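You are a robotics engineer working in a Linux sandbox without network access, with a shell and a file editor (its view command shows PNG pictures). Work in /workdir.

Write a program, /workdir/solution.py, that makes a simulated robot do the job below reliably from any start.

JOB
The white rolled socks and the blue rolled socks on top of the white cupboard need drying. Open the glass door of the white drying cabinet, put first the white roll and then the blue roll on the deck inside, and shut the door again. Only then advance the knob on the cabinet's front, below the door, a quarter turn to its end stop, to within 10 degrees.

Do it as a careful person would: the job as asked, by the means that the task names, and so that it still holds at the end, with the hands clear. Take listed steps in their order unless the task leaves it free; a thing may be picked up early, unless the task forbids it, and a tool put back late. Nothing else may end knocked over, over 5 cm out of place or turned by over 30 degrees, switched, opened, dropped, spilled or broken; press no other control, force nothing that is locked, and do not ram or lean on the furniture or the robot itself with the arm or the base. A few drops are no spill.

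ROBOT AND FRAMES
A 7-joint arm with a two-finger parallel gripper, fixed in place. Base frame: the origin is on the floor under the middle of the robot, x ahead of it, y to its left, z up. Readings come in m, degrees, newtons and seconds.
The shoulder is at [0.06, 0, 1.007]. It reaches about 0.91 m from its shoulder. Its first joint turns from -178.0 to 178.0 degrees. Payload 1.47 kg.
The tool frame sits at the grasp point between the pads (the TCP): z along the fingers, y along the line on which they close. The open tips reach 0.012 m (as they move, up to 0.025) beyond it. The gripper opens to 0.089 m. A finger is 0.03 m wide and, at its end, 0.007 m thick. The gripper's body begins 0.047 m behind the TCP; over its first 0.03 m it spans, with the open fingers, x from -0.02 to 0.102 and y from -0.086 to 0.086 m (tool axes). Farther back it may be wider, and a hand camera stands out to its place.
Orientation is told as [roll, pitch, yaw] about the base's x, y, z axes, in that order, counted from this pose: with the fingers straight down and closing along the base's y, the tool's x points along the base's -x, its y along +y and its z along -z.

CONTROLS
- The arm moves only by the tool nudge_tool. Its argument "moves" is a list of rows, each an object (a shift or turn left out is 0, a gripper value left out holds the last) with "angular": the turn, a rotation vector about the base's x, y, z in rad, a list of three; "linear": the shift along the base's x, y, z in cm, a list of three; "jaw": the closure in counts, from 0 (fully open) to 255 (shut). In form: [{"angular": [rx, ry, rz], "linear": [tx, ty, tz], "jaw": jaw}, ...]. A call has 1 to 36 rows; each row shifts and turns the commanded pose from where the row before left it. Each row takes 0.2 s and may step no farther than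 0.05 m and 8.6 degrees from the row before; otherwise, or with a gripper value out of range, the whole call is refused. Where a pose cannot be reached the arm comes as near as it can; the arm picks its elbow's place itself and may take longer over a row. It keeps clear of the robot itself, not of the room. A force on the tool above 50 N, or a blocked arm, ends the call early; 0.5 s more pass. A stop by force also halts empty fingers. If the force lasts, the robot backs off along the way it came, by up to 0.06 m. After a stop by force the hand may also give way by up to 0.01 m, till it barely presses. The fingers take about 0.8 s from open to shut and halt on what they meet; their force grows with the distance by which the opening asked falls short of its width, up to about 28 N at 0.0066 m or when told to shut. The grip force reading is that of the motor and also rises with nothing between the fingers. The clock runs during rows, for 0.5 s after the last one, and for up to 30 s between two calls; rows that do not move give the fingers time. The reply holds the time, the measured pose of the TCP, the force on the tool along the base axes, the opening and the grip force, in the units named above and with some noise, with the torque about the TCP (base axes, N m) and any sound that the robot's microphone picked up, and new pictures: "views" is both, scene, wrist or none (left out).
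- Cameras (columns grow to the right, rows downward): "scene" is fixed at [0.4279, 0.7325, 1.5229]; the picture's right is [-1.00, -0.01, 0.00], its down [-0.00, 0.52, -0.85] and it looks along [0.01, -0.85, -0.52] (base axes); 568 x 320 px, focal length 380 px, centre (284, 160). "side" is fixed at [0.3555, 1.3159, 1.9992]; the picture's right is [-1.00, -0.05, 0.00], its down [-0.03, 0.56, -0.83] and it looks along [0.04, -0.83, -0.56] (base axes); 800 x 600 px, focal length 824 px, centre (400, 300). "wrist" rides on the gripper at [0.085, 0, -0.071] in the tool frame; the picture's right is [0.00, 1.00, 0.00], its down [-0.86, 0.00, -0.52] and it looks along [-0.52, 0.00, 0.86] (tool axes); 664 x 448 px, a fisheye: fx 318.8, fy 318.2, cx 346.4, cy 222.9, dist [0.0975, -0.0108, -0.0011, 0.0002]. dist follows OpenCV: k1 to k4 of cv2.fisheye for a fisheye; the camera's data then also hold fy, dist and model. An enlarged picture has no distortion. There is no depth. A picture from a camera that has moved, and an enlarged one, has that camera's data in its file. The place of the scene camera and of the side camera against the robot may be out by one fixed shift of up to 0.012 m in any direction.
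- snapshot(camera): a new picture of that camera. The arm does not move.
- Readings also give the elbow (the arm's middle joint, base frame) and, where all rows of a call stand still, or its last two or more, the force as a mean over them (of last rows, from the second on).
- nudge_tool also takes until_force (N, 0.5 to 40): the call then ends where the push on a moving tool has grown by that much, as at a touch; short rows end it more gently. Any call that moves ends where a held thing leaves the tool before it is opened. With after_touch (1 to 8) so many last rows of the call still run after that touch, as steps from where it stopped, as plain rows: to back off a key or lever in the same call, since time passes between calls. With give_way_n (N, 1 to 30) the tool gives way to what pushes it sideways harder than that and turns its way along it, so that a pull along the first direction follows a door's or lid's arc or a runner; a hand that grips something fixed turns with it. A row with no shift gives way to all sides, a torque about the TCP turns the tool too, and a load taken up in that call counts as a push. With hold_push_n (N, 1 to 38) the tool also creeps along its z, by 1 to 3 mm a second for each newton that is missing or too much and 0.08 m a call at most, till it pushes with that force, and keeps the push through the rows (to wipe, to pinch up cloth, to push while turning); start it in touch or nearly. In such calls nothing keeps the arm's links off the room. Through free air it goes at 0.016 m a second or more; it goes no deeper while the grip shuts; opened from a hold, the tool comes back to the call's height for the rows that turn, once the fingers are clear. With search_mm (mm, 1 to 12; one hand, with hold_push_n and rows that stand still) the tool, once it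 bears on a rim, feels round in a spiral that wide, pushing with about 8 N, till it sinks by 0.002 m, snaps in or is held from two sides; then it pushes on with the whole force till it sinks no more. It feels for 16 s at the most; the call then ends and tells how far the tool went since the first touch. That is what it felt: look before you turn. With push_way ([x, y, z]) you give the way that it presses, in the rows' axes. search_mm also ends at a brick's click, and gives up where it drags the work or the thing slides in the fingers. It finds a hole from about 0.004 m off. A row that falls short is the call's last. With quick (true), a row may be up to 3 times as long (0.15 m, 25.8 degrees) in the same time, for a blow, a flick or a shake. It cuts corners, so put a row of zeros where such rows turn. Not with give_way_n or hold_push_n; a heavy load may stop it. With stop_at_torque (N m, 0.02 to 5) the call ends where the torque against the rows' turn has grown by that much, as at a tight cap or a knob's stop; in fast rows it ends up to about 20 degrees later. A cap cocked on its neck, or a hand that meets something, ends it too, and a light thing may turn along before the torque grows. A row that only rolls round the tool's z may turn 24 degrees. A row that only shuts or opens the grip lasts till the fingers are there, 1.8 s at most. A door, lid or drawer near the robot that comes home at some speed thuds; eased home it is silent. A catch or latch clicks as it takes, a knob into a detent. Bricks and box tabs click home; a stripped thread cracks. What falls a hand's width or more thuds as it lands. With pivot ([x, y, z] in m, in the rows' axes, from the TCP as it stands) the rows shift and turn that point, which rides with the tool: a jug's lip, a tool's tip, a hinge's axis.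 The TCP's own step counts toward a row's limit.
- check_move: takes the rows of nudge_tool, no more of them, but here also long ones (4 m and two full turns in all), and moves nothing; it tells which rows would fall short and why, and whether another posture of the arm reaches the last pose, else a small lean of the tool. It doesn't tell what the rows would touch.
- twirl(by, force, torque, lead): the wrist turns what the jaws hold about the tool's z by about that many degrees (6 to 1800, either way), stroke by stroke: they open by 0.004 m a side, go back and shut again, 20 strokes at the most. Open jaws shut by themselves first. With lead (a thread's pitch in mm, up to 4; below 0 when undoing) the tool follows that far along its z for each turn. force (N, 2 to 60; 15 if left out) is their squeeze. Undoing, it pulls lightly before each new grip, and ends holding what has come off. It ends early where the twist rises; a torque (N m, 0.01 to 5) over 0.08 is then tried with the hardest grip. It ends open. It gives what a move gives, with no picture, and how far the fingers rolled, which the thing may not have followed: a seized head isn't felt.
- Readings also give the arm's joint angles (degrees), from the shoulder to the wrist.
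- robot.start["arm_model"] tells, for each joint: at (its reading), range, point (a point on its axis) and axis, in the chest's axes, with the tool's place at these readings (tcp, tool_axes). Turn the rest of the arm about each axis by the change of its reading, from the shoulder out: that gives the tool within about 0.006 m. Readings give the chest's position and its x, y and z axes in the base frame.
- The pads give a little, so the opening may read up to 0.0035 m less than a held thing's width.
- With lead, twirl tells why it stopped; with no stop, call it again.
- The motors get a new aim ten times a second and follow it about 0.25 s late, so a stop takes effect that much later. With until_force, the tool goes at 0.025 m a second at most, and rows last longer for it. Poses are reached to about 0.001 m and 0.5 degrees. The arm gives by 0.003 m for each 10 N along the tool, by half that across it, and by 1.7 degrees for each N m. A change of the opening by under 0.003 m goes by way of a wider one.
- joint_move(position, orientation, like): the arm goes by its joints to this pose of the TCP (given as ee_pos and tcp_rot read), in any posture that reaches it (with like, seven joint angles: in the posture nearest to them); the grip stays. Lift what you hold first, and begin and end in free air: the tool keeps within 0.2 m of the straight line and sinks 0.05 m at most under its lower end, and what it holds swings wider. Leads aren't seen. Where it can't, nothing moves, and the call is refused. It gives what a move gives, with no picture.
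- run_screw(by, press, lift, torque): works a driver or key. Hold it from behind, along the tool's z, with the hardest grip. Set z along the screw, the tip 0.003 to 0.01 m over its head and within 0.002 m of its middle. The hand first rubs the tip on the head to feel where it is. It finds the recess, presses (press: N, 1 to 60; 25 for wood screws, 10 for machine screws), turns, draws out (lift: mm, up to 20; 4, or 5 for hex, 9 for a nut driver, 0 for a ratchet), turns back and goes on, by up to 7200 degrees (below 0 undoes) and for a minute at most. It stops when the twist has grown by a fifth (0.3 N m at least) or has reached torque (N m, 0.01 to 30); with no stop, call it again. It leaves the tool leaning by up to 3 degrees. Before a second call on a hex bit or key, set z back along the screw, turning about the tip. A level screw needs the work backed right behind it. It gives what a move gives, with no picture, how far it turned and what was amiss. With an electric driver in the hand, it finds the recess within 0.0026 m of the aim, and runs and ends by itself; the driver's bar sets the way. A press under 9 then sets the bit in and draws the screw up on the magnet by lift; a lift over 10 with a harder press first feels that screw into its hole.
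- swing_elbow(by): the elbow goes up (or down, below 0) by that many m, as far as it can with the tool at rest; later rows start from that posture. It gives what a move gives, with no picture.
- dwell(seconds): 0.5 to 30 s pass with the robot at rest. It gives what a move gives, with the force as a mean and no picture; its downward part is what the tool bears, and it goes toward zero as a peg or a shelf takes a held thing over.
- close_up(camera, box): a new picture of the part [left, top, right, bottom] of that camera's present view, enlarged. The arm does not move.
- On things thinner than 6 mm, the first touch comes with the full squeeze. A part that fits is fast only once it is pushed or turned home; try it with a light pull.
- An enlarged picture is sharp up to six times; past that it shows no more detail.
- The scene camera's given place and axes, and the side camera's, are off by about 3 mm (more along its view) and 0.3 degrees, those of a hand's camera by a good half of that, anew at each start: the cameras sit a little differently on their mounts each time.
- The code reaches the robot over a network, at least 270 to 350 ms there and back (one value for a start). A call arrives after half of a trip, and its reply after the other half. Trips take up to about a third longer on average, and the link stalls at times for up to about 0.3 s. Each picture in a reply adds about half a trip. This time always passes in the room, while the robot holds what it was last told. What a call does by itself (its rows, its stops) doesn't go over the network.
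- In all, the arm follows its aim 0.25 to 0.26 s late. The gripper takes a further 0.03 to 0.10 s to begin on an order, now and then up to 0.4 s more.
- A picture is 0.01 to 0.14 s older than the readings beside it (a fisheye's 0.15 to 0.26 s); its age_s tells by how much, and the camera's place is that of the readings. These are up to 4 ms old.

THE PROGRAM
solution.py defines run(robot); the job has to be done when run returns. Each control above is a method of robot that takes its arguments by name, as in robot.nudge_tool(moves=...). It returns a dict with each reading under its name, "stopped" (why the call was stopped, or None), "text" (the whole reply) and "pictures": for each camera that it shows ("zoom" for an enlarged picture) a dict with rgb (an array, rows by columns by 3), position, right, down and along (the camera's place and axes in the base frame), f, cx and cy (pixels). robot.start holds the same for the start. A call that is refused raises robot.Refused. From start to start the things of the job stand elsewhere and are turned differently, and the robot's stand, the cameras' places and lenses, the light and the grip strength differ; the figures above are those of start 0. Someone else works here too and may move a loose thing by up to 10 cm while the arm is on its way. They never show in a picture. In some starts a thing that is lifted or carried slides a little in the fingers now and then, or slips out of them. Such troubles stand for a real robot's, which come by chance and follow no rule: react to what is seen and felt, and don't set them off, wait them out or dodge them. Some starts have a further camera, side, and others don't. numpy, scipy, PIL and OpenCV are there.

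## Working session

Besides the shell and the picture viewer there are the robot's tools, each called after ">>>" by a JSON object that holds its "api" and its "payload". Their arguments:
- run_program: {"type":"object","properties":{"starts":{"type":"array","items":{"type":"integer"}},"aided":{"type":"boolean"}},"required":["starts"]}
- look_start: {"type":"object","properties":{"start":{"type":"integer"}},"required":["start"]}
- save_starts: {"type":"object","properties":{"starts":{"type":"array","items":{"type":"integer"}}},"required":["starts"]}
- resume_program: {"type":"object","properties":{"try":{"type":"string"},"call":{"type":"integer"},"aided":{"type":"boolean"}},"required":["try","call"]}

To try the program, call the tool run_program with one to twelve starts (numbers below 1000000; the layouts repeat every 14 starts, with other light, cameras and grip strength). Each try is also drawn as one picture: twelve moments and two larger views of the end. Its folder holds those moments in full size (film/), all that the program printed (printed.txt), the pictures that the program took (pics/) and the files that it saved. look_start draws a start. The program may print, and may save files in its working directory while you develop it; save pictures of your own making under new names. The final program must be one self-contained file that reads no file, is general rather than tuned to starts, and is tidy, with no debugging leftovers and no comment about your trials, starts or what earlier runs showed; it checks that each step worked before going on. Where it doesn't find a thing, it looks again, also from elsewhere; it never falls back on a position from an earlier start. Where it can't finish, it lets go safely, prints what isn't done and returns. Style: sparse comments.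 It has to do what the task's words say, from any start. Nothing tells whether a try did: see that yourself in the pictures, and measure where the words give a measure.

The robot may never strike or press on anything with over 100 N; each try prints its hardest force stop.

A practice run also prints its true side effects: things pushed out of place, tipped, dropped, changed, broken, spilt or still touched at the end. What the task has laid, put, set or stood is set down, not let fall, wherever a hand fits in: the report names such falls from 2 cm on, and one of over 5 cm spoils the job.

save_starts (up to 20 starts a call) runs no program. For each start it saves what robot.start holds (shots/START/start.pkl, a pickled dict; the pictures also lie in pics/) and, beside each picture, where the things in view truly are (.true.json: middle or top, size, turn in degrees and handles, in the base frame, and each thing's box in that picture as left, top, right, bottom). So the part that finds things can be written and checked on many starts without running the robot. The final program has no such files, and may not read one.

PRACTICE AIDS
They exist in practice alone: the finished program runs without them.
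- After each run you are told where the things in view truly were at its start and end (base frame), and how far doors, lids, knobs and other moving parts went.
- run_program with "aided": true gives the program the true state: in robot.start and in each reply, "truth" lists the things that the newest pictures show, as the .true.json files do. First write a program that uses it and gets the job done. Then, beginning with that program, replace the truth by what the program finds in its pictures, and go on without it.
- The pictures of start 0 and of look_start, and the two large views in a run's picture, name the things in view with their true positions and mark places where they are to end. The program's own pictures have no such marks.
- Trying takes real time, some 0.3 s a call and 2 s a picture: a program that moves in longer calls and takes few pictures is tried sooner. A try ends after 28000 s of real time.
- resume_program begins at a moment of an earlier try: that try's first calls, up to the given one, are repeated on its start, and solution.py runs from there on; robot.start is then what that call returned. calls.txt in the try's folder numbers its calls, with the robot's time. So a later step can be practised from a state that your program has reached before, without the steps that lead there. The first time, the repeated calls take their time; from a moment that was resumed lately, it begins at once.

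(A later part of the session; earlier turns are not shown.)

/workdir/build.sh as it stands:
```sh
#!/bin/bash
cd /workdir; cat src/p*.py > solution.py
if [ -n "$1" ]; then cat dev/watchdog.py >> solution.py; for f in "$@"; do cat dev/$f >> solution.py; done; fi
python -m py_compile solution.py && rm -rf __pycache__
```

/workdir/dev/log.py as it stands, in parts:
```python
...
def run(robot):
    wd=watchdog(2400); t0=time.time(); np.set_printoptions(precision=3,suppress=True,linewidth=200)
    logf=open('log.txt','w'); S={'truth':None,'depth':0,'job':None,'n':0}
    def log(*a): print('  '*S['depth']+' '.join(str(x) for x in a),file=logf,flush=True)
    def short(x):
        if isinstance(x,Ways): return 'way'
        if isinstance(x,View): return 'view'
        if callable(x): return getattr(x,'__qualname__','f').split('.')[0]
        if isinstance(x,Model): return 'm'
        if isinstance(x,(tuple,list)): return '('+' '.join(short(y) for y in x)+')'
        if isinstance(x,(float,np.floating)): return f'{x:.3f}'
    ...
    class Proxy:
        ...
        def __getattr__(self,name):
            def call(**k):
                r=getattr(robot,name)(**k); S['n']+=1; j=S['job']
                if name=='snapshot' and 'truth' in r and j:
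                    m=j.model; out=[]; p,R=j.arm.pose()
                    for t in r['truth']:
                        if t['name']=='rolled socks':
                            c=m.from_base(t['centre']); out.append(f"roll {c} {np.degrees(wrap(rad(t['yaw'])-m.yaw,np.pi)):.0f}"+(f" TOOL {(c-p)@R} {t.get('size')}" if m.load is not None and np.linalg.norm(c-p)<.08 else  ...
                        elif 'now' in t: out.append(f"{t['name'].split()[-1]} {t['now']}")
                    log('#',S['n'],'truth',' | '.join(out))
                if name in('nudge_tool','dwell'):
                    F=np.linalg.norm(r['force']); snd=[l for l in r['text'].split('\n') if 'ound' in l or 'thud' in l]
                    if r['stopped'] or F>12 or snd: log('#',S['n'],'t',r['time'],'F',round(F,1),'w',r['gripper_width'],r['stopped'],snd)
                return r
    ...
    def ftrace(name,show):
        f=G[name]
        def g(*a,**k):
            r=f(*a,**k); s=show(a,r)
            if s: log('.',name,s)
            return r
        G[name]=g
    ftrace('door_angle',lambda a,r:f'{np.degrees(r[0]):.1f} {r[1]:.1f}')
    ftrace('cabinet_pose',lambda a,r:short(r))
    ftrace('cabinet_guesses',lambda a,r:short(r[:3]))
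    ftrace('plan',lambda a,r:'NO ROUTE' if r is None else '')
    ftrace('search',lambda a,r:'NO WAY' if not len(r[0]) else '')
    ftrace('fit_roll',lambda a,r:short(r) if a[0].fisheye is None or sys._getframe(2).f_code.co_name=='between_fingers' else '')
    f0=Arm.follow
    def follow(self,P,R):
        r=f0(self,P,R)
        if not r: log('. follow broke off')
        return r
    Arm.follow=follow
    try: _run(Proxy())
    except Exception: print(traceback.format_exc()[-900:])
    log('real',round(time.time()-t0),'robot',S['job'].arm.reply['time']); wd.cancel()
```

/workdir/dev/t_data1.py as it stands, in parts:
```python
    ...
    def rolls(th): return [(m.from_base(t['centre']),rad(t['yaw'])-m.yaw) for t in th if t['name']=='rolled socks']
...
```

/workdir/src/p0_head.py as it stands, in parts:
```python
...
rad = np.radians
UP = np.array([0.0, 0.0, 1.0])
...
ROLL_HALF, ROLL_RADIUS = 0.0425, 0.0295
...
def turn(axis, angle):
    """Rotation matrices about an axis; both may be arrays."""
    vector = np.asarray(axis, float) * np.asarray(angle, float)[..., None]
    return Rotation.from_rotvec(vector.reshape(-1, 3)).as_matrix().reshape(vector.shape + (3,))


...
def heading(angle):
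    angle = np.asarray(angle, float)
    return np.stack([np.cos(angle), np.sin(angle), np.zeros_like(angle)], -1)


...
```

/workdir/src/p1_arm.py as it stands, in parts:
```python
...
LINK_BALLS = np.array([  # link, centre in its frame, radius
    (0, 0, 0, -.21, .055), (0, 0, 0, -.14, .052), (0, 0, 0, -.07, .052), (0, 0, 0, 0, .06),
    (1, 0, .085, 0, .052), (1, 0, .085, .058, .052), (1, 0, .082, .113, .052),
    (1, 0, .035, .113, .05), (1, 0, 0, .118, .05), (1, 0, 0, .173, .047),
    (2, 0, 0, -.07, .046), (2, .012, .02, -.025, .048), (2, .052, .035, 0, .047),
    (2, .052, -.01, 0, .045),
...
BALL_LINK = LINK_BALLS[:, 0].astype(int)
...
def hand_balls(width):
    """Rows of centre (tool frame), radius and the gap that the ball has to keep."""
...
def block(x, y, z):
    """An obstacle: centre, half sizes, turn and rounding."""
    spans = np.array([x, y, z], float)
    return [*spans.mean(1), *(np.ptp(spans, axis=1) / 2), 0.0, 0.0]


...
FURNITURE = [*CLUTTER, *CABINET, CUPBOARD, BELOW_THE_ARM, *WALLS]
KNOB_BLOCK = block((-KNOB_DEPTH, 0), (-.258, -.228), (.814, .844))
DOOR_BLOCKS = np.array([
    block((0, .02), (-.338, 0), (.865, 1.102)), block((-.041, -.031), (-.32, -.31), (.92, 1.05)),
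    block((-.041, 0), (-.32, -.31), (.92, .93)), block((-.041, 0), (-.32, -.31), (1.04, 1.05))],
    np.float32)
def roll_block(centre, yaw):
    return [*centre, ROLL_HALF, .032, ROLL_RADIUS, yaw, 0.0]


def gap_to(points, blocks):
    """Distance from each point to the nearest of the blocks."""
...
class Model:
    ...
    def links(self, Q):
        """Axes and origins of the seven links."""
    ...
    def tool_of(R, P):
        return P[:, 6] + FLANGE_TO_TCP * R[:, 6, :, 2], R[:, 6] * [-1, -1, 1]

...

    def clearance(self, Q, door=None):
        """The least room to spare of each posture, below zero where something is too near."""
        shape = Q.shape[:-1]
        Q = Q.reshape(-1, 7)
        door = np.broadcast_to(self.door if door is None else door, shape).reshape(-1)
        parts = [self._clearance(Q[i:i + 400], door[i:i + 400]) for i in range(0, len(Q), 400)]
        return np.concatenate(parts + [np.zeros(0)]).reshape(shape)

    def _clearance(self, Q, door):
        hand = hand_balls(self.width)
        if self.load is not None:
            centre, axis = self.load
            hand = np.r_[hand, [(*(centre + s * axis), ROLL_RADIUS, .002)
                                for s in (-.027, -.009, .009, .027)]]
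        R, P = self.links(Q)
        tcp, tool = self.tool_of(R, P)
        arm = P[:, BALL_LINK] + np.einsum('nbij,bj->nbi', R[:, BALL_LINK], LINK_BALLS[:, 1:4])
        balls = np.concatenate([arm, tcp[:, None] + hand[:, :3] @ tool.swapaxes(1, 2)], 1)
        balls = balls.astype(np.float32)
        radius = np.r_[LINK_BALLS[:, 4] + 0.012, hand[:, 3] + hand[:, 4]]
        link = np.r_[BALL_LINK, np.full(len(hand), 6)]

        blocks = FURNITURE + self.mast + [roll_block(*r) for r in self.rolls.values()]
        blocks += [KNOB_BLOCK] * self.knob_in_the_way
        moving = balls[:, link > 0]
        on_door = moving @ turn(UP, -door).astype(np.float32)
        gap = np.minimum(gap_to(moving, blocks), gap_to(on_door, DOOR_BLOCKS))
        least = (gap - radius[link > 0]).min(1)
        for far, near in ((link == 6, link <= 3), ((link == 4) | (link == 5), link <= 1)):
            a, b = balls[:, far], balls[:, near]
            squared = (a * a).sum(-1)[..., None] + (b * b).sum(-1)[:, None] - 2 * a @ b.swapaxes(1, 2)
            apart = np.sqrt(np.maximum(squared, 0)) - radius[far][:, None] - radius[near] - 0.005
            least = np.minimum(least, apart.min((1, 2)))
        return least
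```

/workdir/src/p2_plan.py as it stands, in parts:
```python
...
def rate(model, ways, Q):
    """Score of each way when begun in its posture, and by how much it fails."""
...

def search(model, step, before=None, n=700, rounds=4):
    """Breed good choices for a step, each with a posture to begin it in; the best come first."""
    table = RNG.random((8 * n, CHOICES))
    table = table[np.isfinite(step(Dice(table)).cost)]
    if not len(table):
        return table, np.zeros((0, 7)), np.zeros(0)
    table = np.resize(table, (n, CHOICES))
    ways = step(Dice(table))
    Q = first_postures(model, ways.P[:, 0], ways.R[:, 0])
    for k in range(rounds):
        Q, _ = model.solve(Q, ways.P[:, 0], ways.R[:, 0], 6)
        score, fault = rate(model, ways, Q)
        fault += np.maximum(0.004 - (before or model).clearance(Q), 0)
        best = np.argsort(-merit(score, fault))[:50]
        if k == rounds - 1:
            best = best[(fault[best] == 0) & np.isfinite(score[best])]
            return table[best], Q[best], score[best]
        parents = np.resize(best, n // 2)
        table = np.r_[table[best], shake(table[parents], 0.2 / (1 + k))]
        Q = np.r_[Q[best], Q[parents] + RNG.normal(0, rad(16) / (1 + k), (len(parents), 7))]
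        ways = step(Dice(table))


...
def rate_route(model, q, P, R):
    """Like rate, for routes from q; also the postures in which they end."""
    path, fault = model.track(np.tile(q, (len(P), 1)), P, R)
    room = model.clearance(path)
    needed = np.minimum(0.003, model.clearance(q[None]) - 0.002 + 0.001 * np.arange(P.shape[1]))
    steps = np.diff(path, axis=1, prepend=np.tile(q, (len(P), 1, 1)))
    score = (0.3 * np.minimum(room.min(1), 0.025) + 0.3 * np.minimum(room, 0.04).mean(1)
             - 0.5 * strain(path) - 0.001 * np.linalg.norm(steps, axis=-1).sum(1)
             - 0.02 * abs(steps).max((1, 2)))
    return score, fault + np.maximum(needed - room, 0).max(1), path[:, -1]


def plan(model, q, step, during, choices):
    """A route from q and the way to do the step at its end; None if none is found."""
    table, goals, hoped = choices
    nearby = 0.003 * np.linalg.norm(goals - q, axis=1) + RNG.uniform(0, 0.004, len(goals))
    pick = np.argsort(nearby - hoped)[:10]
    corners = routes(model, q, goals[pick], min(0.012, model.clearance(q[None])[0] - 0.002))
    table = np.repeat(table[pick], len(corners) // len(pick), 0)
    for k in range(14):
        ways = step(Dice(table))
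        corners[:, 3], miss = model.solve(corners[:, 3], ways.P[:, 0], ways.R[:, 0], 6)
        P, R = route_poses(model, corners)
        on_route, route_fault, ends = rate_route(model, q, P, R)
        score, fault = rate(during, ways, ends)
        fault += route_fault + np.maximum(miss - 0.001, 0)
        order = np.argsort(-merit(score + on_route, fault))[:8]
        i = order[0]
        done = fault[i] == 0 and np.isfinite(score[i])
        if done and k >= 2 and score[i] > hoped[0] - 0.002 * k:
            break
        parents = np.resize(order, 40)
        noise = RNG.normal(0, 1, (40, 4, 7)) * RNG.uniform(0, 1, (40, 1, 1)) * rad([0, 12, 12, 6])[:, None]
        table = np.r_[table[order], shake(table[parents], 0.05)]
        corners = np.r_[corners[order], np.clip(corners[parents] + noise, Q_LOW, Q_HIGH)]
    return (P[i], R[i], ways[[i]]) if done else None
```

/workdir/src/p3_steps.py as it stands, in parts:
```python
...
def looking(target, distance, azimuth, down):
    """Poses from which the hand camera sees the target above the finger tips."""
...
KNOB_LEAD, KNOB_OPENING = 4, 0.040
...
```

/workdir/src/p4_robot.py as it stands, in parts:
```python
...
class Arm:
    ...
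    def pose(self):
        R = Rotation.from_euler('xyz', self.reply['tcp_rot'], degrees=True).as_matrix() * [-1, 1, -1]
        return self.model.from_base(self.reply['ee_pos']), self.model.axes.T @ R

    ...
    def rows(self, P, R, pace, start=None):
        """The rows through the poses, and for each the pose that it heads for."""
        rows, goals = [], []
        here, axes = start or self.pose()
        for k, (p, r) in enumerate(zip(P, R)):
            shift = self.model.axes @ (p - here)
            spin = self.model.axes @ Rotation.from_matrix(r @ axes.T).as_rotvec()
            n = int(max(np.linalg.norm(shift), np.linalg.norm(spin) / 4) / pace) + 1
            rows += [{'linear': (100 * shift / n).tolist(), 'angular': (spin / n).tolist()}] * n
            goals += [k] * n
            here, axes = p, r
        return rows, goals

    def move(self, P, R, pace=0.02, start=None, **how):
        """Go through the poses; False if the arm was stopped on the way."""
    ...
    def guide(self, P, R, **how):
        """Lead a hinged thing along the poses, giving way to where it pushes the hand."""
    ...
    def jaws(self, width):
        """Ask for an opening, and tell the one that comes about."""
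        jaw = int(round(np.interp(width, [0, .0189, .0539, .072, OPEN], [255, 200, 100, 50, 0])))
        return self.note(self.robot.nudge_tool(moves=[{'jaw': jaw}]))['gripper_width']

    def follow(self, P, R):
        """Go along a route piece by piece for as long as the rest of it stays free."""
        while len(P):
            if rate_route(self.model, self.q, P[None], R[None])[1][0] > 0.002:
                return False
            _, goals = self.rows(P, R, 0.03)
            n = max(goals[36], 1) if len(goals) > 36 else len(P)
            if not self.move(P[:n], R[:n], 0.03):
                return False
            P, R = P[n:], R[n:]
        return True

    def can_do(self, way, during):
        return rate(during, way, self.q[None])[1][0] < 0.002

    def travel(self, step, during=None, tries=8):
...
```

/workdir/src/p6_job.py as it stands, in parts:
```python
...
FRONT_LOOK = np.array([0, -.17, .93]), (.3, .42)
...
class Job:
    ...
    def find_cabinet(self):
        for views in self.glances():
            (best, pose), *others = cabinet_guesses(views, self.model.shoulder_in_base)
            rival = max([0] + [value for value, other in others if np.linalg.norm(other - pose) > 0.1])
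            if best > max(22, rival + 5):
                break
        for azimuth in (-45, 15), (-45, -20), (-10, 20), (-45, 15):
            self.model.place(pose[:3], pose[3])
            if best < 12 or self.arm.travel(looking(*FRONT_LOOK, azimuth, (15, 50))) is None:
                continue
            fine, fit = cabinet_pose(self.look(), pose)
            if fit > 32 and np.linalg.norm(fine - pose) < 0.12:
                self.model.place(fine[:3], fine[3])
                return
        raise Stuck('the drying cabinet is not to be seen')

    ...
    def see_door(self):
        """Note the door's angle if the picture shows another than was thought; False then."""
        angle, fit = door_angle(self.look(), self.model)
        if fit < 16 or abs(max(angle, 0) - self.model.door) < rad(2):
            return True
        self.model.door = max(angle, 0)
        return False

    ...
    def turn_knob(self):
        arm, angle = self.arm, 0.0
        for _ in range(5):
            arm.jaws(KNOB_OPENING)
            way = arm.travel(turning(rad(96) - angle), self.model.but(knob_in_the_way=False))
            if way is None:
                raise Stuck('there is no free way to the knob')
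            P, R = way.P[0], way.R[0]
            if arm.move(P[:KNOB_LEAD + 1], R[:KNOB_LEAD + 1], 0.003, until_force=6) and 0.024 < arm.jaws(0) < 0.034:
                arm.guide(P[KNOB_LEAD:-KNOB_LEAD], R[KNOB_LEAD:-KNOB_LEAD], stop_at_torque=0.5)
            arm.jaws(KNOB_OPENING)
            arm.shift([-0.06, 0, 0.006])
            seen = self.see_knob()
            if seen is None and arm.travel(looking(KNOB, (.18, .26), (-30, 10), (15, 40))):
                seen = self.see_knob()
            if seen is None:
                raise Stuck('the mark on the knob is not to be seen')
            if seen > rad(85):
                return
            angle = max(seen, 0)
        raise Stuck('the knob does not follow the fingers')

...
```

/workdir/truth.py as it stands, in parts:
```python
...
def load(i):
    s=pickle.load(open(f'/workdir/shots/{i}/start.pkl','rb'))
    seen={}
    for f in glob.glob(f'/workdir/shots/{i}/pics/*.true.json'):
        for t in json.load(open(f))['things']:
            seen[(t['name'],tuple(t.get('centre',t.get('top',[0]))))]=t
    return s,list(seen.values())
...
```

```bash
cd /workdir && python - <<'EOF'
s=open('src/p1_arm.py').read()
i=s.index('    def clearance(self')
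s=s[:i]+'''    def clearance(self, Q, door=None):
        """The least room to spare of each posture, below zero where something is too near."""
        return self.gaps(Q, door).min(-1)

    def gaps(self, Q, door=None):
        """The room to spare of each ball of the arm and the hand, in each posture."""
        shape = Q.shape[:-1]
        Q = Q.reshape(-1, 7)
        door = np.broadcast_to(self.door if door is None else door, shape).reshape(-1)
        gaps = np.concatenate([self._gaps(Q[i:i + 400], door[i:i + 400]) for i in range(0, len(Q) or 1, 400)])
        return gaps.reshape(shape + gaps.shape[1:])

    def _gaps(self, Q, door):
        hand = hand_balls(self.width)
        if self.load is not None:
            centre, axis = self.load
            hand = np.r_[hand, [(*(centre + s * axis), ROLL_RADIUS, .002)
                                for s in (-.027, -.009, .009, .027)]]
        R, P = self.links(Q)
        tcp, tool = self.tool_of(R, P)
        arm = P[:, BALL_LINK] + np.einsum('nbij,bj->nbi', R[:, BALL_LINK], LINK_BALLS[:, 1:4])
        balls = np.concatenate([arm, tcp[:, None] + hand[:, :3] @ tool.swapaxes(1, 2)], 1)
        balls = balls.astype(np.float32)
        radius = np.r_[LINK_BALLS[:, 4] + 0.012, hand[:, 3] + hand[:, 4]]
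        link = np.r_[BALL_LINK, np.full(len(hand), 6)]

        blocks = FURNITURE + self.mast + [roll_block(*r) for r in self.rolls.values()]
        blocks += [KNOB_BLOCK] * self.knob_in_the_way
        on_door = balls @ turn(UP, -door).astype(np.float32)
        gaps = np.minimum(gap_to(balls, blocks), gap_to(on_door, DOOR_BLOCKS)) - radius
        for far, near in ((link == 6, link <= 3), ((link == 4) | (link == 5), link <= 1)):
            a, b = balls[:, far], balls[:, near]
            squared = (a * a).sum(-1)[..., None] + (b * b).sum(-1)[:, None] - 2 * a @ b.swapaxes(1, 2)
            apart = (np.sqrt(np.maximum(squared, 0)) - radius[near]).min(2) - radius[far] - 0.005
            gaps[:, far] = np.minimum(gaps[:, far], apart)
        return gaps[:, link > 0]
'''
s=s.replace("block((0, .02), (-.338, 0), (.865, 1.102))","block((0, .02), (-.338, 0), (.865, 1.105))")
open('src/p1_arm.py','w').write(s)

s=open('src/p2_plan.py').read()
s=s.replace('''    room = model.clearance(path)
    needed = np.minimum(0.003, model.clearance(q[None]) - 0.002 + 0.001 * np.arange(P.shape[1]))
''','''    gaps = model.gaps(path)
    room = gaps.min(2)
    # A part that is too near already has to work its way out.
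    needed = np.minimum(0.005, model.gaps(q) - 0.002 + 0.001 * np.arange(P.shape[1])[:, None])
''')
s=s.replace("np.maximum(needed - room, 0).max(1), path[:, -1]","np.maximum(needed - gaps, 0).max((1, 2)), path")
s=s.replace("also the postures in which they end.","also the postures along them.")
s=s.replace('''on_route, route_fault, ends = rate_route(model, q, P, R)
        score, fault = rate(during, ways, ends)''','''on_route, route_fault, path = rate_route(model, q, P, R)
        score, fault = rate(during, ways, path[:, -1])''')
s=s.replace("fault += np.maximum(0.004 - (before or model).clearance(Q), 0)","fault += np.maximum(0.006 - before.clearance(Q), 0)")
s=s.replace("def search(model, step, before=None, n=700, rounds=4):","def search(model, step, before, n=700, rounds=4):")
open('src/p2_plan.py','w').write(s)

s=open('src/p4_robot.py').read()
s=s.replace('''        for k, (p, r) in enumerate(zip(P, R)):
''','''        for k, (p, r, most) in enumerate(zip(P, R, np.broadcast_to(pace, len(P)))):
''').replace("np.linalg.norm(spin) / 4) / pace)","np.linalg.norm(spin) / 4) / most)")
i=s.index('    def follow('); j=s.index('    def can_do(')
s=s[:i]+'''    def follow(self, P, R):
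        """Go along a route piece by piece while the rest of it stays free, slowly where it is tight."""
        while len(P):
            _, fault, path = rate_route(self.model, self.q, P[None], R[None])
            if fault[0] > 0.003:
                return False
            pace = np.clip(0.006 + 0.8 * ndimage.minimum_filter1d(self.model.clearance(path[0]), 3), 0.012, 0.03)
            _, goals = self.rows(P, R, pace)
            n = max(goals[20], 1) if len(goals) > 24 else len(P)
            if not self.move(P[:n], R[:n], pace[:n]):
                return False
            P, R = P[n:], R[n:]
        return True

'''+s[j:]
open('src/p4_robot.py','w').write(s)

s=open('src/p6_job.py').read()
s=s.replace("looking(*FRONT_LOOK, azimuth, (15, 50))","looking(*FRONT_LOOK, azimuth, (28, 64))")
s=s.replace("- self.model.door) < rad(2):","- self.model.door) < rad(3):")
s=s.replace('''            P, R = way.P[0], way.R[0]
            if arm.move(P[:KNOB_LEAD + 1], R[:KNOB_LEAD + 1], 0.003, until_force=6) and 0.024 < arm.jaws(0) < 0.034:
                arm.guide(P[KNOB_LEAD:-KNOB_LEAD], R[KNOB_LEAD:-KNOB_LEAD], stop_at_torque=0.5)
''','''
            # The knob is shallow, so the finger tips first feel for the panel behind it.
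            P, R = way.P[0, KNOB_LEAD:-KNOB_LEAD], way.R[0, KNOB_LEAD:-KNOB_LEAD]
            if arm.move(P[0] - [0.01, 0, 0], R[0], until_force=4):
                arm.move(P[0] + [0.009, 0, 0], R[0], 0.0012, until_force=2.5)
            deeper = arm.pose()[0][0] - P[0, 0] - 0.004
            if deeper > -0.011:
                P = P + [deeper, 0, 0]
                if arm.move(P[0], R[0]) and 0.024 < arm.jaws(0) < 0.034:
                    arm.guide(P, R, stop_at_torque=0.4)
''')
open('src/p6_job.py','w').write(s)

s=open('dev/log.py').read()
s=s.replace("r=getattr(robot,name)(**k); S['n']+=1; j=S['job']","r=getattr(robot,name)(**k); S['n']+=1; j=S['job']\n                CALLS.append((name,k,{a:b for a,b in r.items() if a not in('pictures','text')},j and dict(vars(j.model),rolls=dict(j.model.rolls))))")
s=s.replace("logf=open(","CALLS=[]; logf=open(")
s=s.replace("log('real',","pickle.dump(CALLS,open('calls.pkl','wb')); log('real',")
s=s.replace("""f" TOOL {(c-p)@R} {t.get('size')}\"""","""f" TOOL {(c-p)@R} axis {heading(rad(t['yaw'])-m.yaw)@R}\"""")
s=s.replace("    ftrace('plan',","    ftrace('carried',lambda a,r:'raw '+short((a[2]-a[0])@a[1])+short(heading(a[3])@a[1]))\n    ftrace('plan',")
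open('dev/log.py','w').write(s)
EOF
cat > dev/sum.py <<'EOF'
import sys,glob,re,pickle,numpy as np
for d in sorted(glob.glob(f'/workdir/runs/{sys.argv[1]}_start*'),key=lambda d:int(d.split('start')[-1])):
    try: t=open(d+'/log.txt').read()
    except OSError: print(d,'no log'); continue
    n=int(d.split('start')[-1]); c=lambda k:t.count(k)
    h=re.search(r'hinge err (.*)',t); F=[float(x) for x in re.findall(r' F ([\d.]+) w',t)]
    print(f"{n:6d} L{n%14:<2d} {h.group(1) if h else ''} noroute {c('NO ROUTE')} noway {c('NO WAY')} broke {c('broke off')} grasp {c('travel grasping')} swing {c('travel swinging')} stow {c('travel stowing')} park {c('travel parking')} knob {c('travel turning')} looks {c('travel looking')} slip {c('travel Slipped')+c('!! pick Slipped')} unseen {len(re.findall('see_roll [a-z]+ = False',t))} Fmax {max(F+[0])} {t.splitlines()[-1]}")
EOF
./build.sh log.py
```

```text
(no output)
```

>>> {"api": "run_program", "payload": {"starts": [8,22,11,25,14,16,17,18,19,21,26,27], "aided": true}}

```text
start 8: the program ran to its end; ended at 476 s after 176 calls; force stops 0; side effects: none; picture: runs/013_start8/film.png
truly, at the start (base frame, m): shoe dryer door middle [0.651, -0.432, 0.985], turned to 0.0 degrees (shut 0.0, open 110.0); rolled socks middle [0.799, -0.141, 0.83], turned 161.0 degrees; shoe dryer top [0.828, -0.42, 0.864], turned -90.0 degrees; rolled socks middle [0.679, -0.012, 0.83], turned -161.0 degrees; shoe dryer knob middle [0.636, -0.493, 0.829], turned to 0.0 degrees (shut 0.0, open 90.0)
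truly, at the end (base frame, m): shoe dryer door middle [0.651, -0.432, 0.985], turned to 0.0 degrees (shut 0.0, open 110.0); rolled socks middle [0.745, -0.493, 0.894], turned 167.0 degrees; shoe dryer top [0.828, -0.42, 0.864], turned -90.0 degrees; rolled socks middle [0.748, -0.378, 0.894], turned -162.0 degrees; shoe dryer knob middle [0.636, -0.493, 0.829], turned to 90.0 degrees (shut 0.0, open 90.0)
truly, parts that move: shoe dryer door turns from 0 (shut) to 110 (open) degrees: 0 at the start, 0 to 108.4 on the way, 0 at the end; shoe dryer knob turns from 0 (shut) to 90 (open) degrees: 0 at the start, 0 to 90 on the way, 90 at the end; shoe dryer fan turns from 0 (shut) to 360 (open) degrees: -0 at the start, -0 to 22543.1 on the way, 22543.1 at the end; top right shoe care cupboard drawer slides from 0 (shut) to 348 (open) mm: 0 at the start, 0 to 0 on the way, 0 at the end; shoe care cupboard door turns from 0 (shut) to 108 (open) degrees: 0 at the start, 0 to 0 on the way, 0 at the end; dampness needle turns from 0 (shut) to 64 (open) degrees: -0 at the start, -0 to -0 on the way, -0 at the end; top left shoe care cupboard drawer slides from 0 (shut) to 348 (open) mm: 0 at the start, 0 to 0 on the way, 0 at the end
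Both rolls are on the deck, the door is shut and the knob is at its end stop.

start 22: the program ran to its end; ended at 372 s after 134 calls; force stops 0; side effects: none; picture: runs/013_start22/film.png
truly, at the start (base frame, m): shoe dryer door middle [0.651, -0.432, 0.985], turned to 0.0 degrees (shut 0.0, open 110.0); rolled socks middle [0.799, -0.141, 0.83], turned 161.0 degrees; shoe dryer top [0.828, -0.42, 0.864], turned -90.0 degrees; rolled socks middle [0.679, -0.012, 0.83], turned -161.0 degrees; shoe dryer knob middle [0.636, -0.493, 0.829], turned to 0.0 degrees (shut 0.0, open 90.0)
truly, at the end (base frame, m): shoe dryer door middle [0.651, -0.432, 0.985], turned to 0.0 degrees (shut 0.0, open 110.0); rolled socks middle [0.736, -0.491, 0.894], turned 157.0 degrees; shoe dryer top [0.828, -0.42, 0.864], turned -90.0 degrees; rolled socks middle [0.752, -0.385, 0.894], turned -160.0 degrees; shoe dryer knob middle [0.636, -0.493, 0.829], turned to 90.0 degrees (shut 0.0, open 90.0)
truly, parts that move: shoe dryer door turns from 0 (shut) to 110 (open) degrees: 0 at the start, 0 to 106.2 on the way, 0 at the end; shoe dryer knob turns from 0 (shut) to 90 (open) degrees: 0 at the start, 0 to 90 on the way, 90 at the end; top right shoe care cupboard drawer slides from 0 (shut) to 348 (open) mm: 0 at the start, 0 to 0 on the way, 0 at the end; shoe dryer fan turns from 0 (shut) to 360 (open) degrees: -0 at the start, -0 to -0 on the way, -0 at the end; shoe care cupboard door turns from 0 (shut) to 108 (open) degrees: 0 at the start, 0 to 0 on the way, 0 at the end; dampness needle turns from 0 (shut) to 64 (open) degrees: -0 at the start, -0 to -0 on the way, -0 at the end; top left shoe care cupboard drawer slides from 0 (shut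) to 348 (open) mm: 0 at the start, 0 to 0 on the way, 0 at the end
Both rolls are on the deck, the door is shut and the knob is at its end stop.

start 11: the program ran to its end; ended at 414 s after 141 calls; force stops 0; side effects: none; picture: runs/013_start11/film.png
truly, at the start (base frame, m): shoe dryer door middle [0.601, -0.432, 0.985], turned to 0.0 degrees (shut 0.0, open 110.0); rolled socks middle [0.629, 0.091, 0.83], turned 3.0 degrees; shoe dryer top [0.778, -0.42, 0.864], turned -90.0 degrees; rolled socks middle [0.628, -0.07, 0.83], turned -26.0 degrees; shoe dryer knob middle [0.586, -0.493, 0.829], turned to 0.0 degrees (shut 0.0, open 90.0)
truly, at the end (base frame, m): shoe dryer door middle [0.601, -0.432, 0.985], turned to 0.0 degrees (shut 0.0, open 110.0); rolled socks middle [0.692, -0.491, 0.894], turned -6.0 degrees; shoe dryer top [0.778, -0.42, 0.864], turned -90.0 degrees; rolled socks middle [0.69, -0.398, 0.894], turned -12.0 degrees; shoe dryer knob middle [0.586, -0.493, 0.829], turned to 90.0 degrees (shut 0.0, open 90.0)
truly, parts that move: shoe dryer door turns from 0 (shut) to 110 (open) degrees: 0 at the start, 0 to 106 on the way, 0 at the end; shoe dryer knob turns from 0 (shut) to 90 (open) degrees: 0 at the start, 0 to 90 on the way, 90 at the end; top right shoe care cupboard drawer slides from 0 (shut) to 348 (open) mm: 0 at the start, 0 to 0 on the way, 0 at the end; top left shoe care cupboard drawer slides from 0 (shut) to 348 (open) mm: 0 at the start, 0 to 0 on the way, 0 at the end; shoe dryer fan turns from 0 (shut) to 360 (open) degrees: -0 at the start, -0 to -0 on the way, -0 at the end; shoe care cupboard door turns from 0 (shut) to 108 (open) degrees: 0 at the start, 0 to 0 on the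 way, 0 at the end; dampness needle turns from 0 (shut) to 64 (open) degrees: -0 at the start, -0 to -0 on the way, -0 at the end
Both rolls are on the deck, the door is shut and the knob is at its end stop.

start 25: the program ran to its end; ended at 459 s after 161 calls; force stops 0; side effects: none; picture: runs/013_start25/film.png
truly, at the start (base frame, m): shoe dryer door middle [0.601, -0.432, 0.985], turned to 0.0 degrees (shut 0.0, open 110.0); rolled socks middle [0.629, 0.091, 0.83], turned 3.0 degrees; shoe dryer top [0.778, -0.42, 0.864], turned -90.0 degrees; rolled socks middle [0.628, -0.07, 0.83], turned -26.0 degrees; shoe dryer knob middle [0.586, -0.493, 0.829], turned to 0.0 degrees (shut 0.0, open 90.0)
truly, at the end (base frame, m): shoe dryer door middle [0.601, -0.432, 0.985], turned to 0.0 degrees (shut 0.0, open 110.0); rolled socks middle [0.688, -0.495, 0.897], turned -18.0 degrees; shoe dryer top [0.778, -0.42, 0.864], turned -90.0 degrees; rolled socks middle [0.705, -0.395, 0.895], turned -9.0 degrees; shoe dryer knob middle [0.586, -0.493, 0.829], turned to 90.0 degrees (shut 0.0, open 90.0)
truly, parts that move: shoe dryer door turns from 0 (shut) to 110 (open) degrees: 0 at the start, 0 to 106.3 on the way, 0 at the end; shoe dryer knob turns from 0 (shut) to 90 (open) degrees: 0 at the start, 0 to 90 on the way, 90 at the end; top right shoe care cupboard drawer slides from 0 (shut) to 348 (open) mm: 0 at the start, 0 to 0 on the way, 0 at the end; top left shoe care cupboard drawer slides from 0 (shut) to 348 (open) mm: 0 at the start, 0 to 0 on the way, 0 at the end; dampness needle turns from 0 (shut) to 64 (open) degrees: -0 at the start, -0 to -0 on the way, -0 at the end; shoe care cupboard door turns from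 0 (shut) to 108 (open) degrees: 0 at the start, 0 to 0 on the way, 0 at the end; shoe dryer fan turns from 0 (shut) to 360 (open) degrees: -0 at the start, -0 to -0 on the way, -0 at the end
Both rolls are on the deck, the door is shut and the knob is at its end stop.

start 14: the program ran to its end; ended at 418 s after 145 calls; force stops 0; side effects: none; picture: runs/013_start14/film.png
truly, at the start (base frame, m): shoe dryer door middle [0.601, -0.382, 0.985], turned to 0.0 degrees (shut 0.0, open 110.0); rolled socks middle [0.603, 0.128, 0.83], turned 43.0 degrees; shoe dryer top [0.778, -0.37, 0.864], turned -90.0 degrees; rolled socks middle [0.657, -0.002, 0.83], turned -45.0 degrees; shoe dryer knob middle [0.586, -0.443, 0.829], turned to 0.0 degrees (shut 0.0, open 90.0)
truly, at the end (base frame, m): shoe dryer door middle [0.6, -0.382, 0.985], turned to 0.0 degrees (shut 0.0, open 110.0); rolled socks middle [0.703, -0.412, 0.894], turned 2.0 degrees; rolled socks middle [0.699, -0.329, 0.894], turned -3.0 degrees; shoe dryer knob middle [0.586, -0.443, 0.829], turned to 90.0 degrees (shut 0.0, open 90.0)
truly, parts that move: shoe dryer door turns from 0 (shut) to 110 (open) degrees: 0 at the start, 0 to 106.7 on the way, 0 at the end; shoe dryer knob turns from 0 (shut) to 90 (open) degrees: 0 at the start, 0 to 90 on the way, 90 at the end; top right shoe care cupboard drawer slides from 0 (shut) to 348 (open) mm: 0 at the start, 0 to 0 on the way, 0 at the end; top left shoe care cupboard drawer slides from 0 (shut) to 348 (open) mm: 0 at the start, 0 to 0 on the way, 0 at the end; shoe dryer fan turns from 0 (shut) to 360 (open) degrees: 0 at the start, 0 to 0 on the way, 0 at the end; dampness needle turns from 0 (shut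) to 64 (open) degrees: -0 at the start, -0 to -0 on the way, -0 at the end; shoe care cupboard door turns from 0 (shut) to 108 (open) degrees: 0 at the start, 0 to 0 on the way, 0 at the end
Both rolls are on the deck, the door is shut and the knob is at its end stop.

start 16: the program ran to its end; ended at 401 s after 142 calls; force stops 0; side effects: none; picture: runs/013_start16/film.png
truly, at the start (base frame, m): shoe dryer door middle [0.695, 0.155, 0.985], turned to 0.0 degrees (shut 0.0, open 110.0); rolled socks middle [0.484, 0.391, 0.83], turned -24.0 degrees; shoe dryer top [0.812, 0.289, 0.864], turned -45.0 degrees; rolled socks middle [0.518, 0.543, 0.83], turned 130.0 degrees; shoe dryer knob middle [0.728, 0.101, 0.829], turned to 0.0 degrees (shut 0.0, open 90.0)
truly, at the end (base frame, m): shoe dryer door middle [0.695, 0.155, 0.985], turned to 0.0 degrees (shut 0.0, open 110.0); rolled socks middle [0.798, 0.181, 0.895], turned 42.0 degrees; shoe dryer top [0.812, 0.289, 0.864], turned -45.0 degrees; rolled socks middle [0.731, 0.254, 0.894], turned -146.0 degrees; shoe dryer knob middle [0.728, 0.101, 0.829], turned to 90.0 degrees (shut 0.0, open 90.0)
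truly, parts that move: shoe dryer door turns from 0 (shut) to 110 (open) degrees: 0 at the start, 0 to 105.4 on the way, 0 at the end; shoe dryer knob turns from 0 (shut) to 90 (open) degrees: 0 at the start, 0 to 90 on the way, 90 at the end; top right shoe care cupboard drawer slides from 0 (shut) to 348 (open) mm: 0 at the start, 0 to 0 on the way, 0 at the end; shoe dryer fan turns from 0 (shut) to 360 (open) degrees: -0 at the start, -0 to -0 on the way, -0 at the end; shoe care cupboard door turns from 0 (shut) to 108 (open) degrees: 0 at the start, 0 to 0 on the way, 0 at the end; top left shoe care cupboard drawer slides from 0 (shut) to 348 (open) mm: 0 at the start, 0 to 0 on the way, 0 at the end; dampness needle turns from 0 (shut) to 64 (open) degrees: -0 at the start, -0 to -0 on the way, -0 at the end
Both rolls are on the deck, the door is shut and the knob is at its end stop.

start 17: the program ran to its end; ended at 398 s after 140 calls; force stops 0; side effects: none; picture: runs/013_start17/film.png
truly, at the start (base frame, m): shoe dryer door middle [0.651, -0.382, 0.985], turned to 0.0 degrees (shut 0.0, open 110.0); rolled socks middle [0.657, 0.101, 0.83], turned 77.0 degrees; rolled socks middle [0.654, -0.068, 0.83], turned 82.0 degrees; shoe dryer knob middle [0.636, -0.443, 0.829], turned to 0.0 degrees (shut 0.0, open 90.0)
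truly, at the end (base frame, m): shoe dryer door middle [0.65, -0.382, 0.985], turned to 0.0 degrees (shut 0.0, open 110.0); rolled socks middle [0.747, -0.453, 0.894], turned 151.0 degrees; rolled socks middle [0.738, -0.347, 0.894], turned -177.0 degrees; shoe dryer knob middle [0.636, -0.443, 0.829], turned to 90.0 degrees (shut 0.0, open 90.0)
truly, parts that move: shoe dryer door turns from 0 (shut) to 110 (open) degrees: 0 at the start, 0 to 106.2 on the way, 0 at the end; shoe dryer knob turns from 0 (shut) to 90 (open) degrees: 0 at the start, 0 to 90 on the way, 90 at the end; top right shoe care cupboard drawer slides from 0 (shut) to 348 (open) mm: 0 at the start, 0 to 0 on the way, 0 at the end; shoe dryer fan turns from 0 (shut) to 360 (open) degrees: -0 at the start, -0 to -0 on the way, -0 at the end; top left shoe care cupboard drawer slides from 0 (shut) to 348 (open) mm: 0 at the start, 0 to 0 on the way, 0 at the end; shoe care cupboard door turns from 0 (shut) to 108 (open) degrees: 0 at the start, 0 to 0 on the way, 0 at the end; dampness needle turns from 0 (shut) to 64 (open) degrees: -0 at the start, -0 to -0 on the way, -0 at the end
Both rolls are on the deck, the door is shut and the knob is at its end stop.

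start 18: the program ran to its end; ended at 425 s after 146 calls; force stops 0; side effects: none; picture: runs/013_start18/film.png
truly, at the start (base frame, m): shoe dryer door middle [0.582, 0.501, 0.985], turned to 0.0 degrees (shut 0.0, open 110.0); rolled socks middle [0.3, 0.501, 0.83], turned -22.0 degrees; shoe dryer top [0.57, 0.678, 0.864], turned 0.0 degrees; rolled socks middle [0.324, 0.655, 0.83], turned -127.0 degrees; shoe dryer knob middle [0.643, 0.486, 0.829], turned to 0.0 degrees (shut 0.0, open 90.0)
truly, at the end (base frame, m): shoe dryer door middle [0.582, 0.501, 0.985], turned to 0.0 degrees (shut 0.0, open 110.0); rolled socks middle [0.637, 0.594, 0.894], turned 68.0 degrees; shoe dryer top [0.57, 0.678, 0.864], turned 0.0 degrees; rolled socks middle [0.501, 0.599, 0.895], turned -75.0 degrees; shoe dryer knob middle [0.643, 0.486, 0.829], turned to 90.0 degrees (shut 0.0, open 90.0)
truly, parts that move: shoe dryer door turns from 0 (shut) to 110 (open) degrees: 0 at the start, 0 to 106.7 on the way, 0 at the end; shoe dryer knob turns from 0 (shut) to 90 (open) degrees: 0 at the start, 0 to 90 on the way, 90 at the end; top right shoe care cupboard drawer slides from 0 (shut) to 348 (open) mm: 0 at the start, 0 to 0 on the way, 0 at the end; top left shoe care cupboard drawer slides from 0 (shut) to 348 (open) mm: 0 at the start, 0 to 0 on the way, 0 at the end; shoe care cupboard door turns from 0 (shut) to 108 (open) degrees: 0 at the start, 0 to 0 on the way, 0 at the end; shoe dryer fan turns from 0 (shut) to 360 (open) degrees: 0 at the start, 0 to 0 on the way, 0 at the end; dampness needle turns from 0 (shut) to 64 (open) degrees: -0 at the start, -0 to -0 on the way, -0 at the end
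Both rolls are on the deck, the door is shut and the knob is at its end stop.

start 19: the program ran to its end; ended at 464 s after 151 calls; force stops 0; side effects: none; picture: runs/013_start19/film.png
truly, at the start (base frame, m): shoe dryer door middle [0.601, -0.382, 0.985], turned to 0.0 degrees (shut 0.0, open 110.0); rolled socks middle [0.697, -0.133, 0.83], turned -1.0 degrees; rolled socks middle [0.613, 0.036, 0.83], turned -98.0 degrees; shoe dryer knob middle [0.586, -0.443, 0.829], turned to 0.0 degrees (shut 0.0, open 90.0)
truly, at the end (base frame, m): shoe dryer door middle [0.601, -0.382, 0.985], turned to 0.0 degrees (shut 0.0, open 110.0); rolled socks middle [0.695, -0.436, 0.894], turned 18.0 degrees; rolled socks middle [0.725, -0.333, 0.894], turned -13.0 degrees; shoe dryer knob middle [0.586, -0.443, 0.829], turned to 90.0 degrees (shut 0.0, open 90.0)
truly, parts that move: shoe dryer door turns from 0 (shut) to 110 (open) degrees: 0 at the start, 0 to 105.9 on the way, 0 at the end; shoe dryer knob turns from 0 (shut) to 90 (open) degrees: 0 at the start, 0 to 90 on the way, 90 at the end; top right shoe care cupboard drawer slides from 0 (shut) to 348 (open) mm: 0 at the start, 0 to 0 on the way, 0 at the end; shoe dryer fan turns from 0 (shut) to 360 (open) degrees: -0 at the start, -0 to 55879.1 on the way, 55879.1 at the end; shoe care cupboard door turns from 0 (shut) to 108 (open) degrees: 0 at the start, 0 to 0 on the way, 0 at the end; top left shoe care cupboard drawer slides from 0 (shut) to 348 (open) mm: 0 at the start, 0 to 0 on the way, 0 at the end; dampness needle turns from 0 (shut) to 64 (open) degrees: -0 at the start, -0 to -0 on the way, -0 at the end
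Both rolls are on the deck, the door is shut and the knob is at its end stop.

start 21: the program ran to its end; ended at 408 s after 139 calls; force stops 0; side effects: none; picture: runs/013_start21/film.png
truly, at the start (base frame, m): shoe dryer door middle [0.532, 0.451, 0.985], turned to 0.0 degrees (shut 0.0, open 110.0); rolled socks middle [0.122, 0.611, 0.83], turned 87.0 degrees; shoe dryer top [0.52, 0.628, 0.864], turned 0.0 degrees; rolled socks middle [0.019, 0.555, 0.83], turned -10.0 degrees; shoe dryer knob middle [0.593, 0.436, 0.829], turned to 0.0 degrees (shut 0.0, open 90.0)
truly, at the end (base frame, m): shoe dryer door middle [0.532, 0.451, 0.985], turned to 0.0 degrees (shut 0.0, open 110.0); rolled socks middle [0.611, 0.534, 0.894], turned 70.0 degrees; shoe dryer top [0.52, 0.628, 0.864], turned 0.0 degrees; rolled socks middle [0.474, 0.534, 0.894], turned -74.0 degrees; shoe dryer knob middle [0.593, 0.436, 0.829], turned to 90.0 degrees (shut 0.0, open 90.0)
truly, parts that move: shoe dryer door turns from 0 (shut) to 110 (open) degrees: 0 at the start, 0 to 106.7 on the way, 0 at the end; shoe dryer knob turns from 0 (shut) to 90 (open) degrees: 0 at the start, 0 to 90 on the way, 90 at the end; top right shoe care cupboard drawer slides from 0 (shut) to 348 (open) mm: 0 at the start, 0 to 0 on the way, 0 at the end; top left shoe care cupboard drawer slides from 0 (shut) to 348 (open) mm: 0 at the start, 0 to 0 on the way, 0 at the end; shoe dryer fan turns from 0 (shut) to 360 (open) degrees: -0 at the start, -0 to -0 on the way, 0 at the end; dampness needle turns from 0 (shut) to 64 (open) degrees: -0 at the start, -0 to -0 on the way, -0 at the end
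Both rolls are on the deck, the door is shut and the knob is at its end stop.

start 26: the program ran to its end; ended at 394 s after 139 calls; force stops 0; side effects: none; picture: runs/013_start26/film.png
truly, at the start (base frame, m): shoe dryer door middle [0.695, -0.128, 0.985], turned to 0.0 degrees (shut 0.0, open 110.0); rolled socks middle [0.439, 0.234, 0.83], turned 11.0 degrees; shoe dryer top [0.812, 0.006, 0.864], turned -45.0 degrees; rolled socks middle [0.629, 0.147, 0.83], turned 50.0 degrees; shoe dryer knob middle [0.728, -0.181, 0.829], turned to 0.0 degrees (shut 0.0, open 90.0)
truly, at the end (base frame, m): shoe dryer door middle [0.695, -0.128, 0.985], turned to 0.0 degrees (shut 0.0, open 110.0); rolled socks middle [0.788, -0.092, 0.894], turned 50.0 degrees; shoe dryer top [0.812, 0.006, 0.864], turned -45.0 degrees; rolled socks middle [0.706, -0.021, 0.894], turned 66.0 degrees; shoe dryer knob middle [0.728, -0.181, 0.829], turned to 90.0 degrees (shut 0.0, open 90.0)
truly, parts that move: shoe dryer door turns from 0 (shut) to 110 (open) degrees: 0 at the start, 0 to 105.3 on the way, 0 at the end; shoe dryer knob turns from 0 (shut) to 90 (open) degrees: 0 at the start, 0 to 90 on the way, 90 at the end; top right shoe care cupboard drawer slides from 0 (shut) to 348 (open) mm: 0 at the start, 0 to 0 on the way, 0 at the end; shoe dryer fan turns from 0 (shut) to 360 (open) degrees: -0 at the start, -0 to -0 on the way, -0 at the end; top left shoe care cupboard drawer slides from 0 (shut) to 348 (open) mm: 0 at the start, 0 to 0 on the way, 0 at the end; shoe care cupboard door turns from 0 (shut) to 108 (open) degrees: 0 at the start, 0 to 0 on the way, 0 at the end; dampness needle turns from 0 (shut) to 64 (open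) degrees: -0 at the start, -0 to -0 on the way, -0 at the end
Both rolls are on the deck, the door is shut and the knob is at its end stop.

start 27: the program ran to its end; ended at 398 s after 141 calls; force stops 0; side effects: none; picture: runs/013_start27/film.png
truly, at the start (base frame, m): shoe dryer door middle [0.836, 0.225, 0.985], turned to 0.0 degrees (shut 0.0, open 110.0); rolled socks middle [0.565, 0.637, 0.83], turned 122.0 degrees; shoe dryer top [0.953, 0.36, 0.864], turned -45.0 degrees; rolled socks middle [0.746, 0.613, 0.83], turned -119.0 degrees; shoe dryer knob middle [0.869, 0.172, 0.829], turned to 0.0 degrees (shut 0.0, open 90.0)
truly, at the end (base frame, m): shoe dryer door middle [0.836, 0.225, 0.985], turned to 0.0 degrees (shut 0.0, open 110.0); rolled socks middle [0.914, 0.269, 0.894], turned 42.0 degrees; rolled socks middle [0.826, 0.348, 0.894], turned -94.0 degrees; shoe dryer knob middle [0.869, 0.172, 0.829], turned to 90.0 degrees (shut 0.0, open 90.0)
truly, parts that move: shoe dryer door turns from 0 (shut) to 110 (open) degrees: 0 at the start, 0 to 106.4 on the way, 0 at the end; shoe dryer knob turns from 0 (shut) to 90 (open) degrees: 0 at the start, 0 to 90 on the way, 90 at the end; shoe dryer fan turns from 0 (shut) to 360 (open) degrees: -0 at the start, -0 to -0 on the way, 0 at the end; top right shoe care cupboard drawer slides from 0 (shut) to 348 (open) mm: 0 at the start, 0 to 0 on the way, 0 at the end; top left shoe care cupboard drawer slides from 0 (shut) to 348 (open) mm: 0 at the start, 0 to 0 on the way, 0 at the end; dampness needle turns from 0 (shut) to 64 (open) degrees: -0 at the start, -0 to -0 on the way, -0 at the end
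Both rolls are on the deck, the door is shut and the knob is at its end stop.
```

```bash
cd /workdir && python dev/sum.py 013; cat > dev/tail.py <<'EOF'
import sys,pickle,numpy as np
C=pickle.load(open(f'/workdir/runs/{sys.argv[1]}/calls.pkl','rb')); a,b=int(sys.argv[2]),int(sys.argv[3])
for i,(n,k,r,m) in list(enumerate(C,1))[a-1 if a>0 else a:b or None]:
    if 'ee_pos' in r and n=='nudge_tool':
        p=(np.array(r['ee_pos'])-m['origin'])@m['axes']; F=np.array(r['force'])@m['axes']
        print(i,r['time'],len(k['moves']),{x:y for x,y in k.items() if x!='moves'},k['moves'][0].get('jaw',''),p.round(4),F.round(1),r['gripper_width'],(r['stopped'] or '')[:40],[x for x in r if 'sound' in x or 'hear' in x])
EOF
python - <<'EOF'
import pickle
C=pickle.load(open('/workdir/runs/013_start19/calls.pkl','rb')); print(C[5][0],list(C[5][2].keys())); print(set(k for c in C for k in c[2]))
EOF
for s in 19 8 22; do echo == $s; awk '/^turn_knob/{f=1} f' runs/013_start$s/log.txt | grep -v jaws | sed -E 's/roll \[[^]]*\] -?[0-9]+ \| //g; s/; the commanded.*//; s/the force on the tool changed by as much as was asked/TOUCH/; s/the torque grew by the amount asked/TORQUE/; s/ +/ /g' | tr '\n' ';'; echo; done
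```

```text
     8 L8  [-0.005  0.     0.   ] yaw -0.11 noroute 0 noway 0 broke 0 grasp 2 swing 7 stow 2 park 0 knob 1 looks 2 slip 0 unseen 0 Fmax 12.3 real 526 robot 476.0
    11 L11 [-0.001  0.003  0.   ] yaw 0.01 noroute 0 noway 0 broke 1 grasp 2 swing 4 stow 2 park 0 knob 1 looks 2 slip 0 unseen 0 Fmax 3.5 real 460 robot 413.5
    14 L0  [ 0.002 -0.002  0.   ] yaw -0.01 noroute 0 noway 0 broke 0 grasp 2 swing 4 stow 2 park 0 knob 1 looks 4 slip 0 unseen 0 Fmax 3.0 real 478 robot 417.8
    16 L2  [0.002 0.004 0.   ] yaw 45.30 noroute 0 noway 0 broke 0 grasp 2 swing 4 stow 2 park 0 knob 1 looks 2 slip 0 unseen 0 Fmax 5.2 real 461 robot 401.3
    17 L3  [-0.001  0.001  0.   ] yaw -0.28 noroute 0 noway 0 broke 0 grasp 2 swing 4 stow 2 park 0 knob 1 looks 2 slip 0 unseen 0 Fmax 1.4 real 465 robot 398.0
    18 L4  [-0.001 -0.002  0.   ] yaw 89.97 noroute 1 noway 0 broke 1 grasp 3 swing 4 stow 2 park 0 knob 1 looks 2 slip 0 unseen 0 Fmax 1.5 real 487 robot 424.7
    19 L5  [-0.002  0.003  0.   ] yaw -0.03 noroute 3 noway 0 broke 0 grasp 2 swing 5 stow 2 park 0 knob 1 looks 2 slip 0 unseen 0 Fmax 6.1 real 514 robot 463.9
    21 L7  [-0.004  0.003  0.   ] yaw 89.82 noroute 3 noway 0 broke 0 grasp 2 swing 4 stow 2 park 0 knob 1 looks 2 slip 0 unseen 0 Fmax 15.6 real 464 robot 407.7
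    22 L8  [ 0. -0.  0.] yaw 0.15 noroute 0 noway 0 broke 0 grasp 2 swing 4 stow 2 park 0 knob 1 looks 2 slip 0 unseen 0 Fmax 1.3 real 442 robot 372.2
    25 L11 [-0.003  0.002  0.   ] yaw -0.48 noroute 0 noway 0 broke 0 grasp 3 swing 4 stow 2 park 0 knob 1 looks 2 slip 1 unseen 0 Fmax 13.7 real 517 robot 458.7
    26 L12 [ 0.001 -0.     0.   ] yaw 44.97 noroute 1 noway 0 broke 0 grasp 2 swing 4 stow 2 park 0 knob 1 looks 2 slip 0 unseen 0 Fmax 2.6 real 454 robot 393.9
    27 L13 [-0.     0.002  0.   ] yaw 45.19 noroute 0 noway 0 broke 0 grasp 2 swing 4 stow 2 park 0 knob 1 looks 2 slip 0 unseen 0 Fmax 4.3 real 465 robot 398.2
nudge_tool ['stopped', 'time', 'ee_pos', 'tcp_rot', 'force', 'torque', 'gripper_width', 'grip_force', 'joint angles', 'elbow', "joints allow a turn about the tool's z of", 'chest position', 'chest axes', 'truth']
{'stopped in row 13', 'time', '2.18 times; it has an f, cx and cy of its own', '2.10 times; it has an f, cx and cy of its own', 'gripper_width', 'mean force', '3.35 times; it has an f, cx and cy of its own', 'ee_pos', 'torque', '3.53 times; it has an f, cx and cy of its own', '2.31 times; it has an f, cx and cy of its own', 'joint angles', 'tcp_rot', "joints allow a turn about the tool's z of", 'chest axes', 'stopped in row 7', 'taken', 'elbow', 'chest position', '2.65 times; it has an f, cx and cy of its own', '4.76 times; it has an f, cx and cy of its own', 'stopped in row 6', 'heard', 'grip_force', 'stopped', 'force', 'truth'}
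== 19
turn_knob @ 129; -> travel turning m = way q [ 72 -71 -130 119 -58 -33 -74]; # 136 t 425.1 F 1.1 w 0.0405 stopped in row 13: TOUCH; -> guide arr arr = True F [-4.303 5.498 -0.9 ]; # 146 truth door 0.0 | knob 90.0 | needle -0.0 | drawer 0.0; -> see_knob = 1.576 ;withdraw @ 147; -> travel resting = way q [ 65 -27 -12 109 -10 28 5];real 514 robot 463.9;
== 8
turn_knob @ 157; -> travel turning m = way q [-100 76 53 104 -55 -27 -71]; # 162 t 441.2 F 1.3 w 0.0402 stopped in row 10: TOUCH; -> guide arr arr = True F [ 0.403 -1.399 3.5 ]; # 172 truth door 0.0 | knob 90.0 | needle -0.0 | drawer 0.0; -> see_knob = 1.572 ;withdraw @ 173; -> travel resting = way q [-91 -27 35 88 23 69 -8];real 526 robot 476.0;
== 22
turn_knob @ 115; -> travel turning m = way q [-108 87 68 113 -22 -24 -119]; # 120 t 341.2 F 0.7 w 0.0405 stopped in row 14: TOUCH; -> guide arr arr = True F [-4.999 0.513 1.3 ]; # 130 truth door 0.0 | knob 90.0 | needle -0.0 | drawer 0.0; -> see_knob = 1.575 ;withdraw @ 131; -> travel resting = way q [-87 -22 27 102 29 30 -21];real 442 robot 372.2;
```

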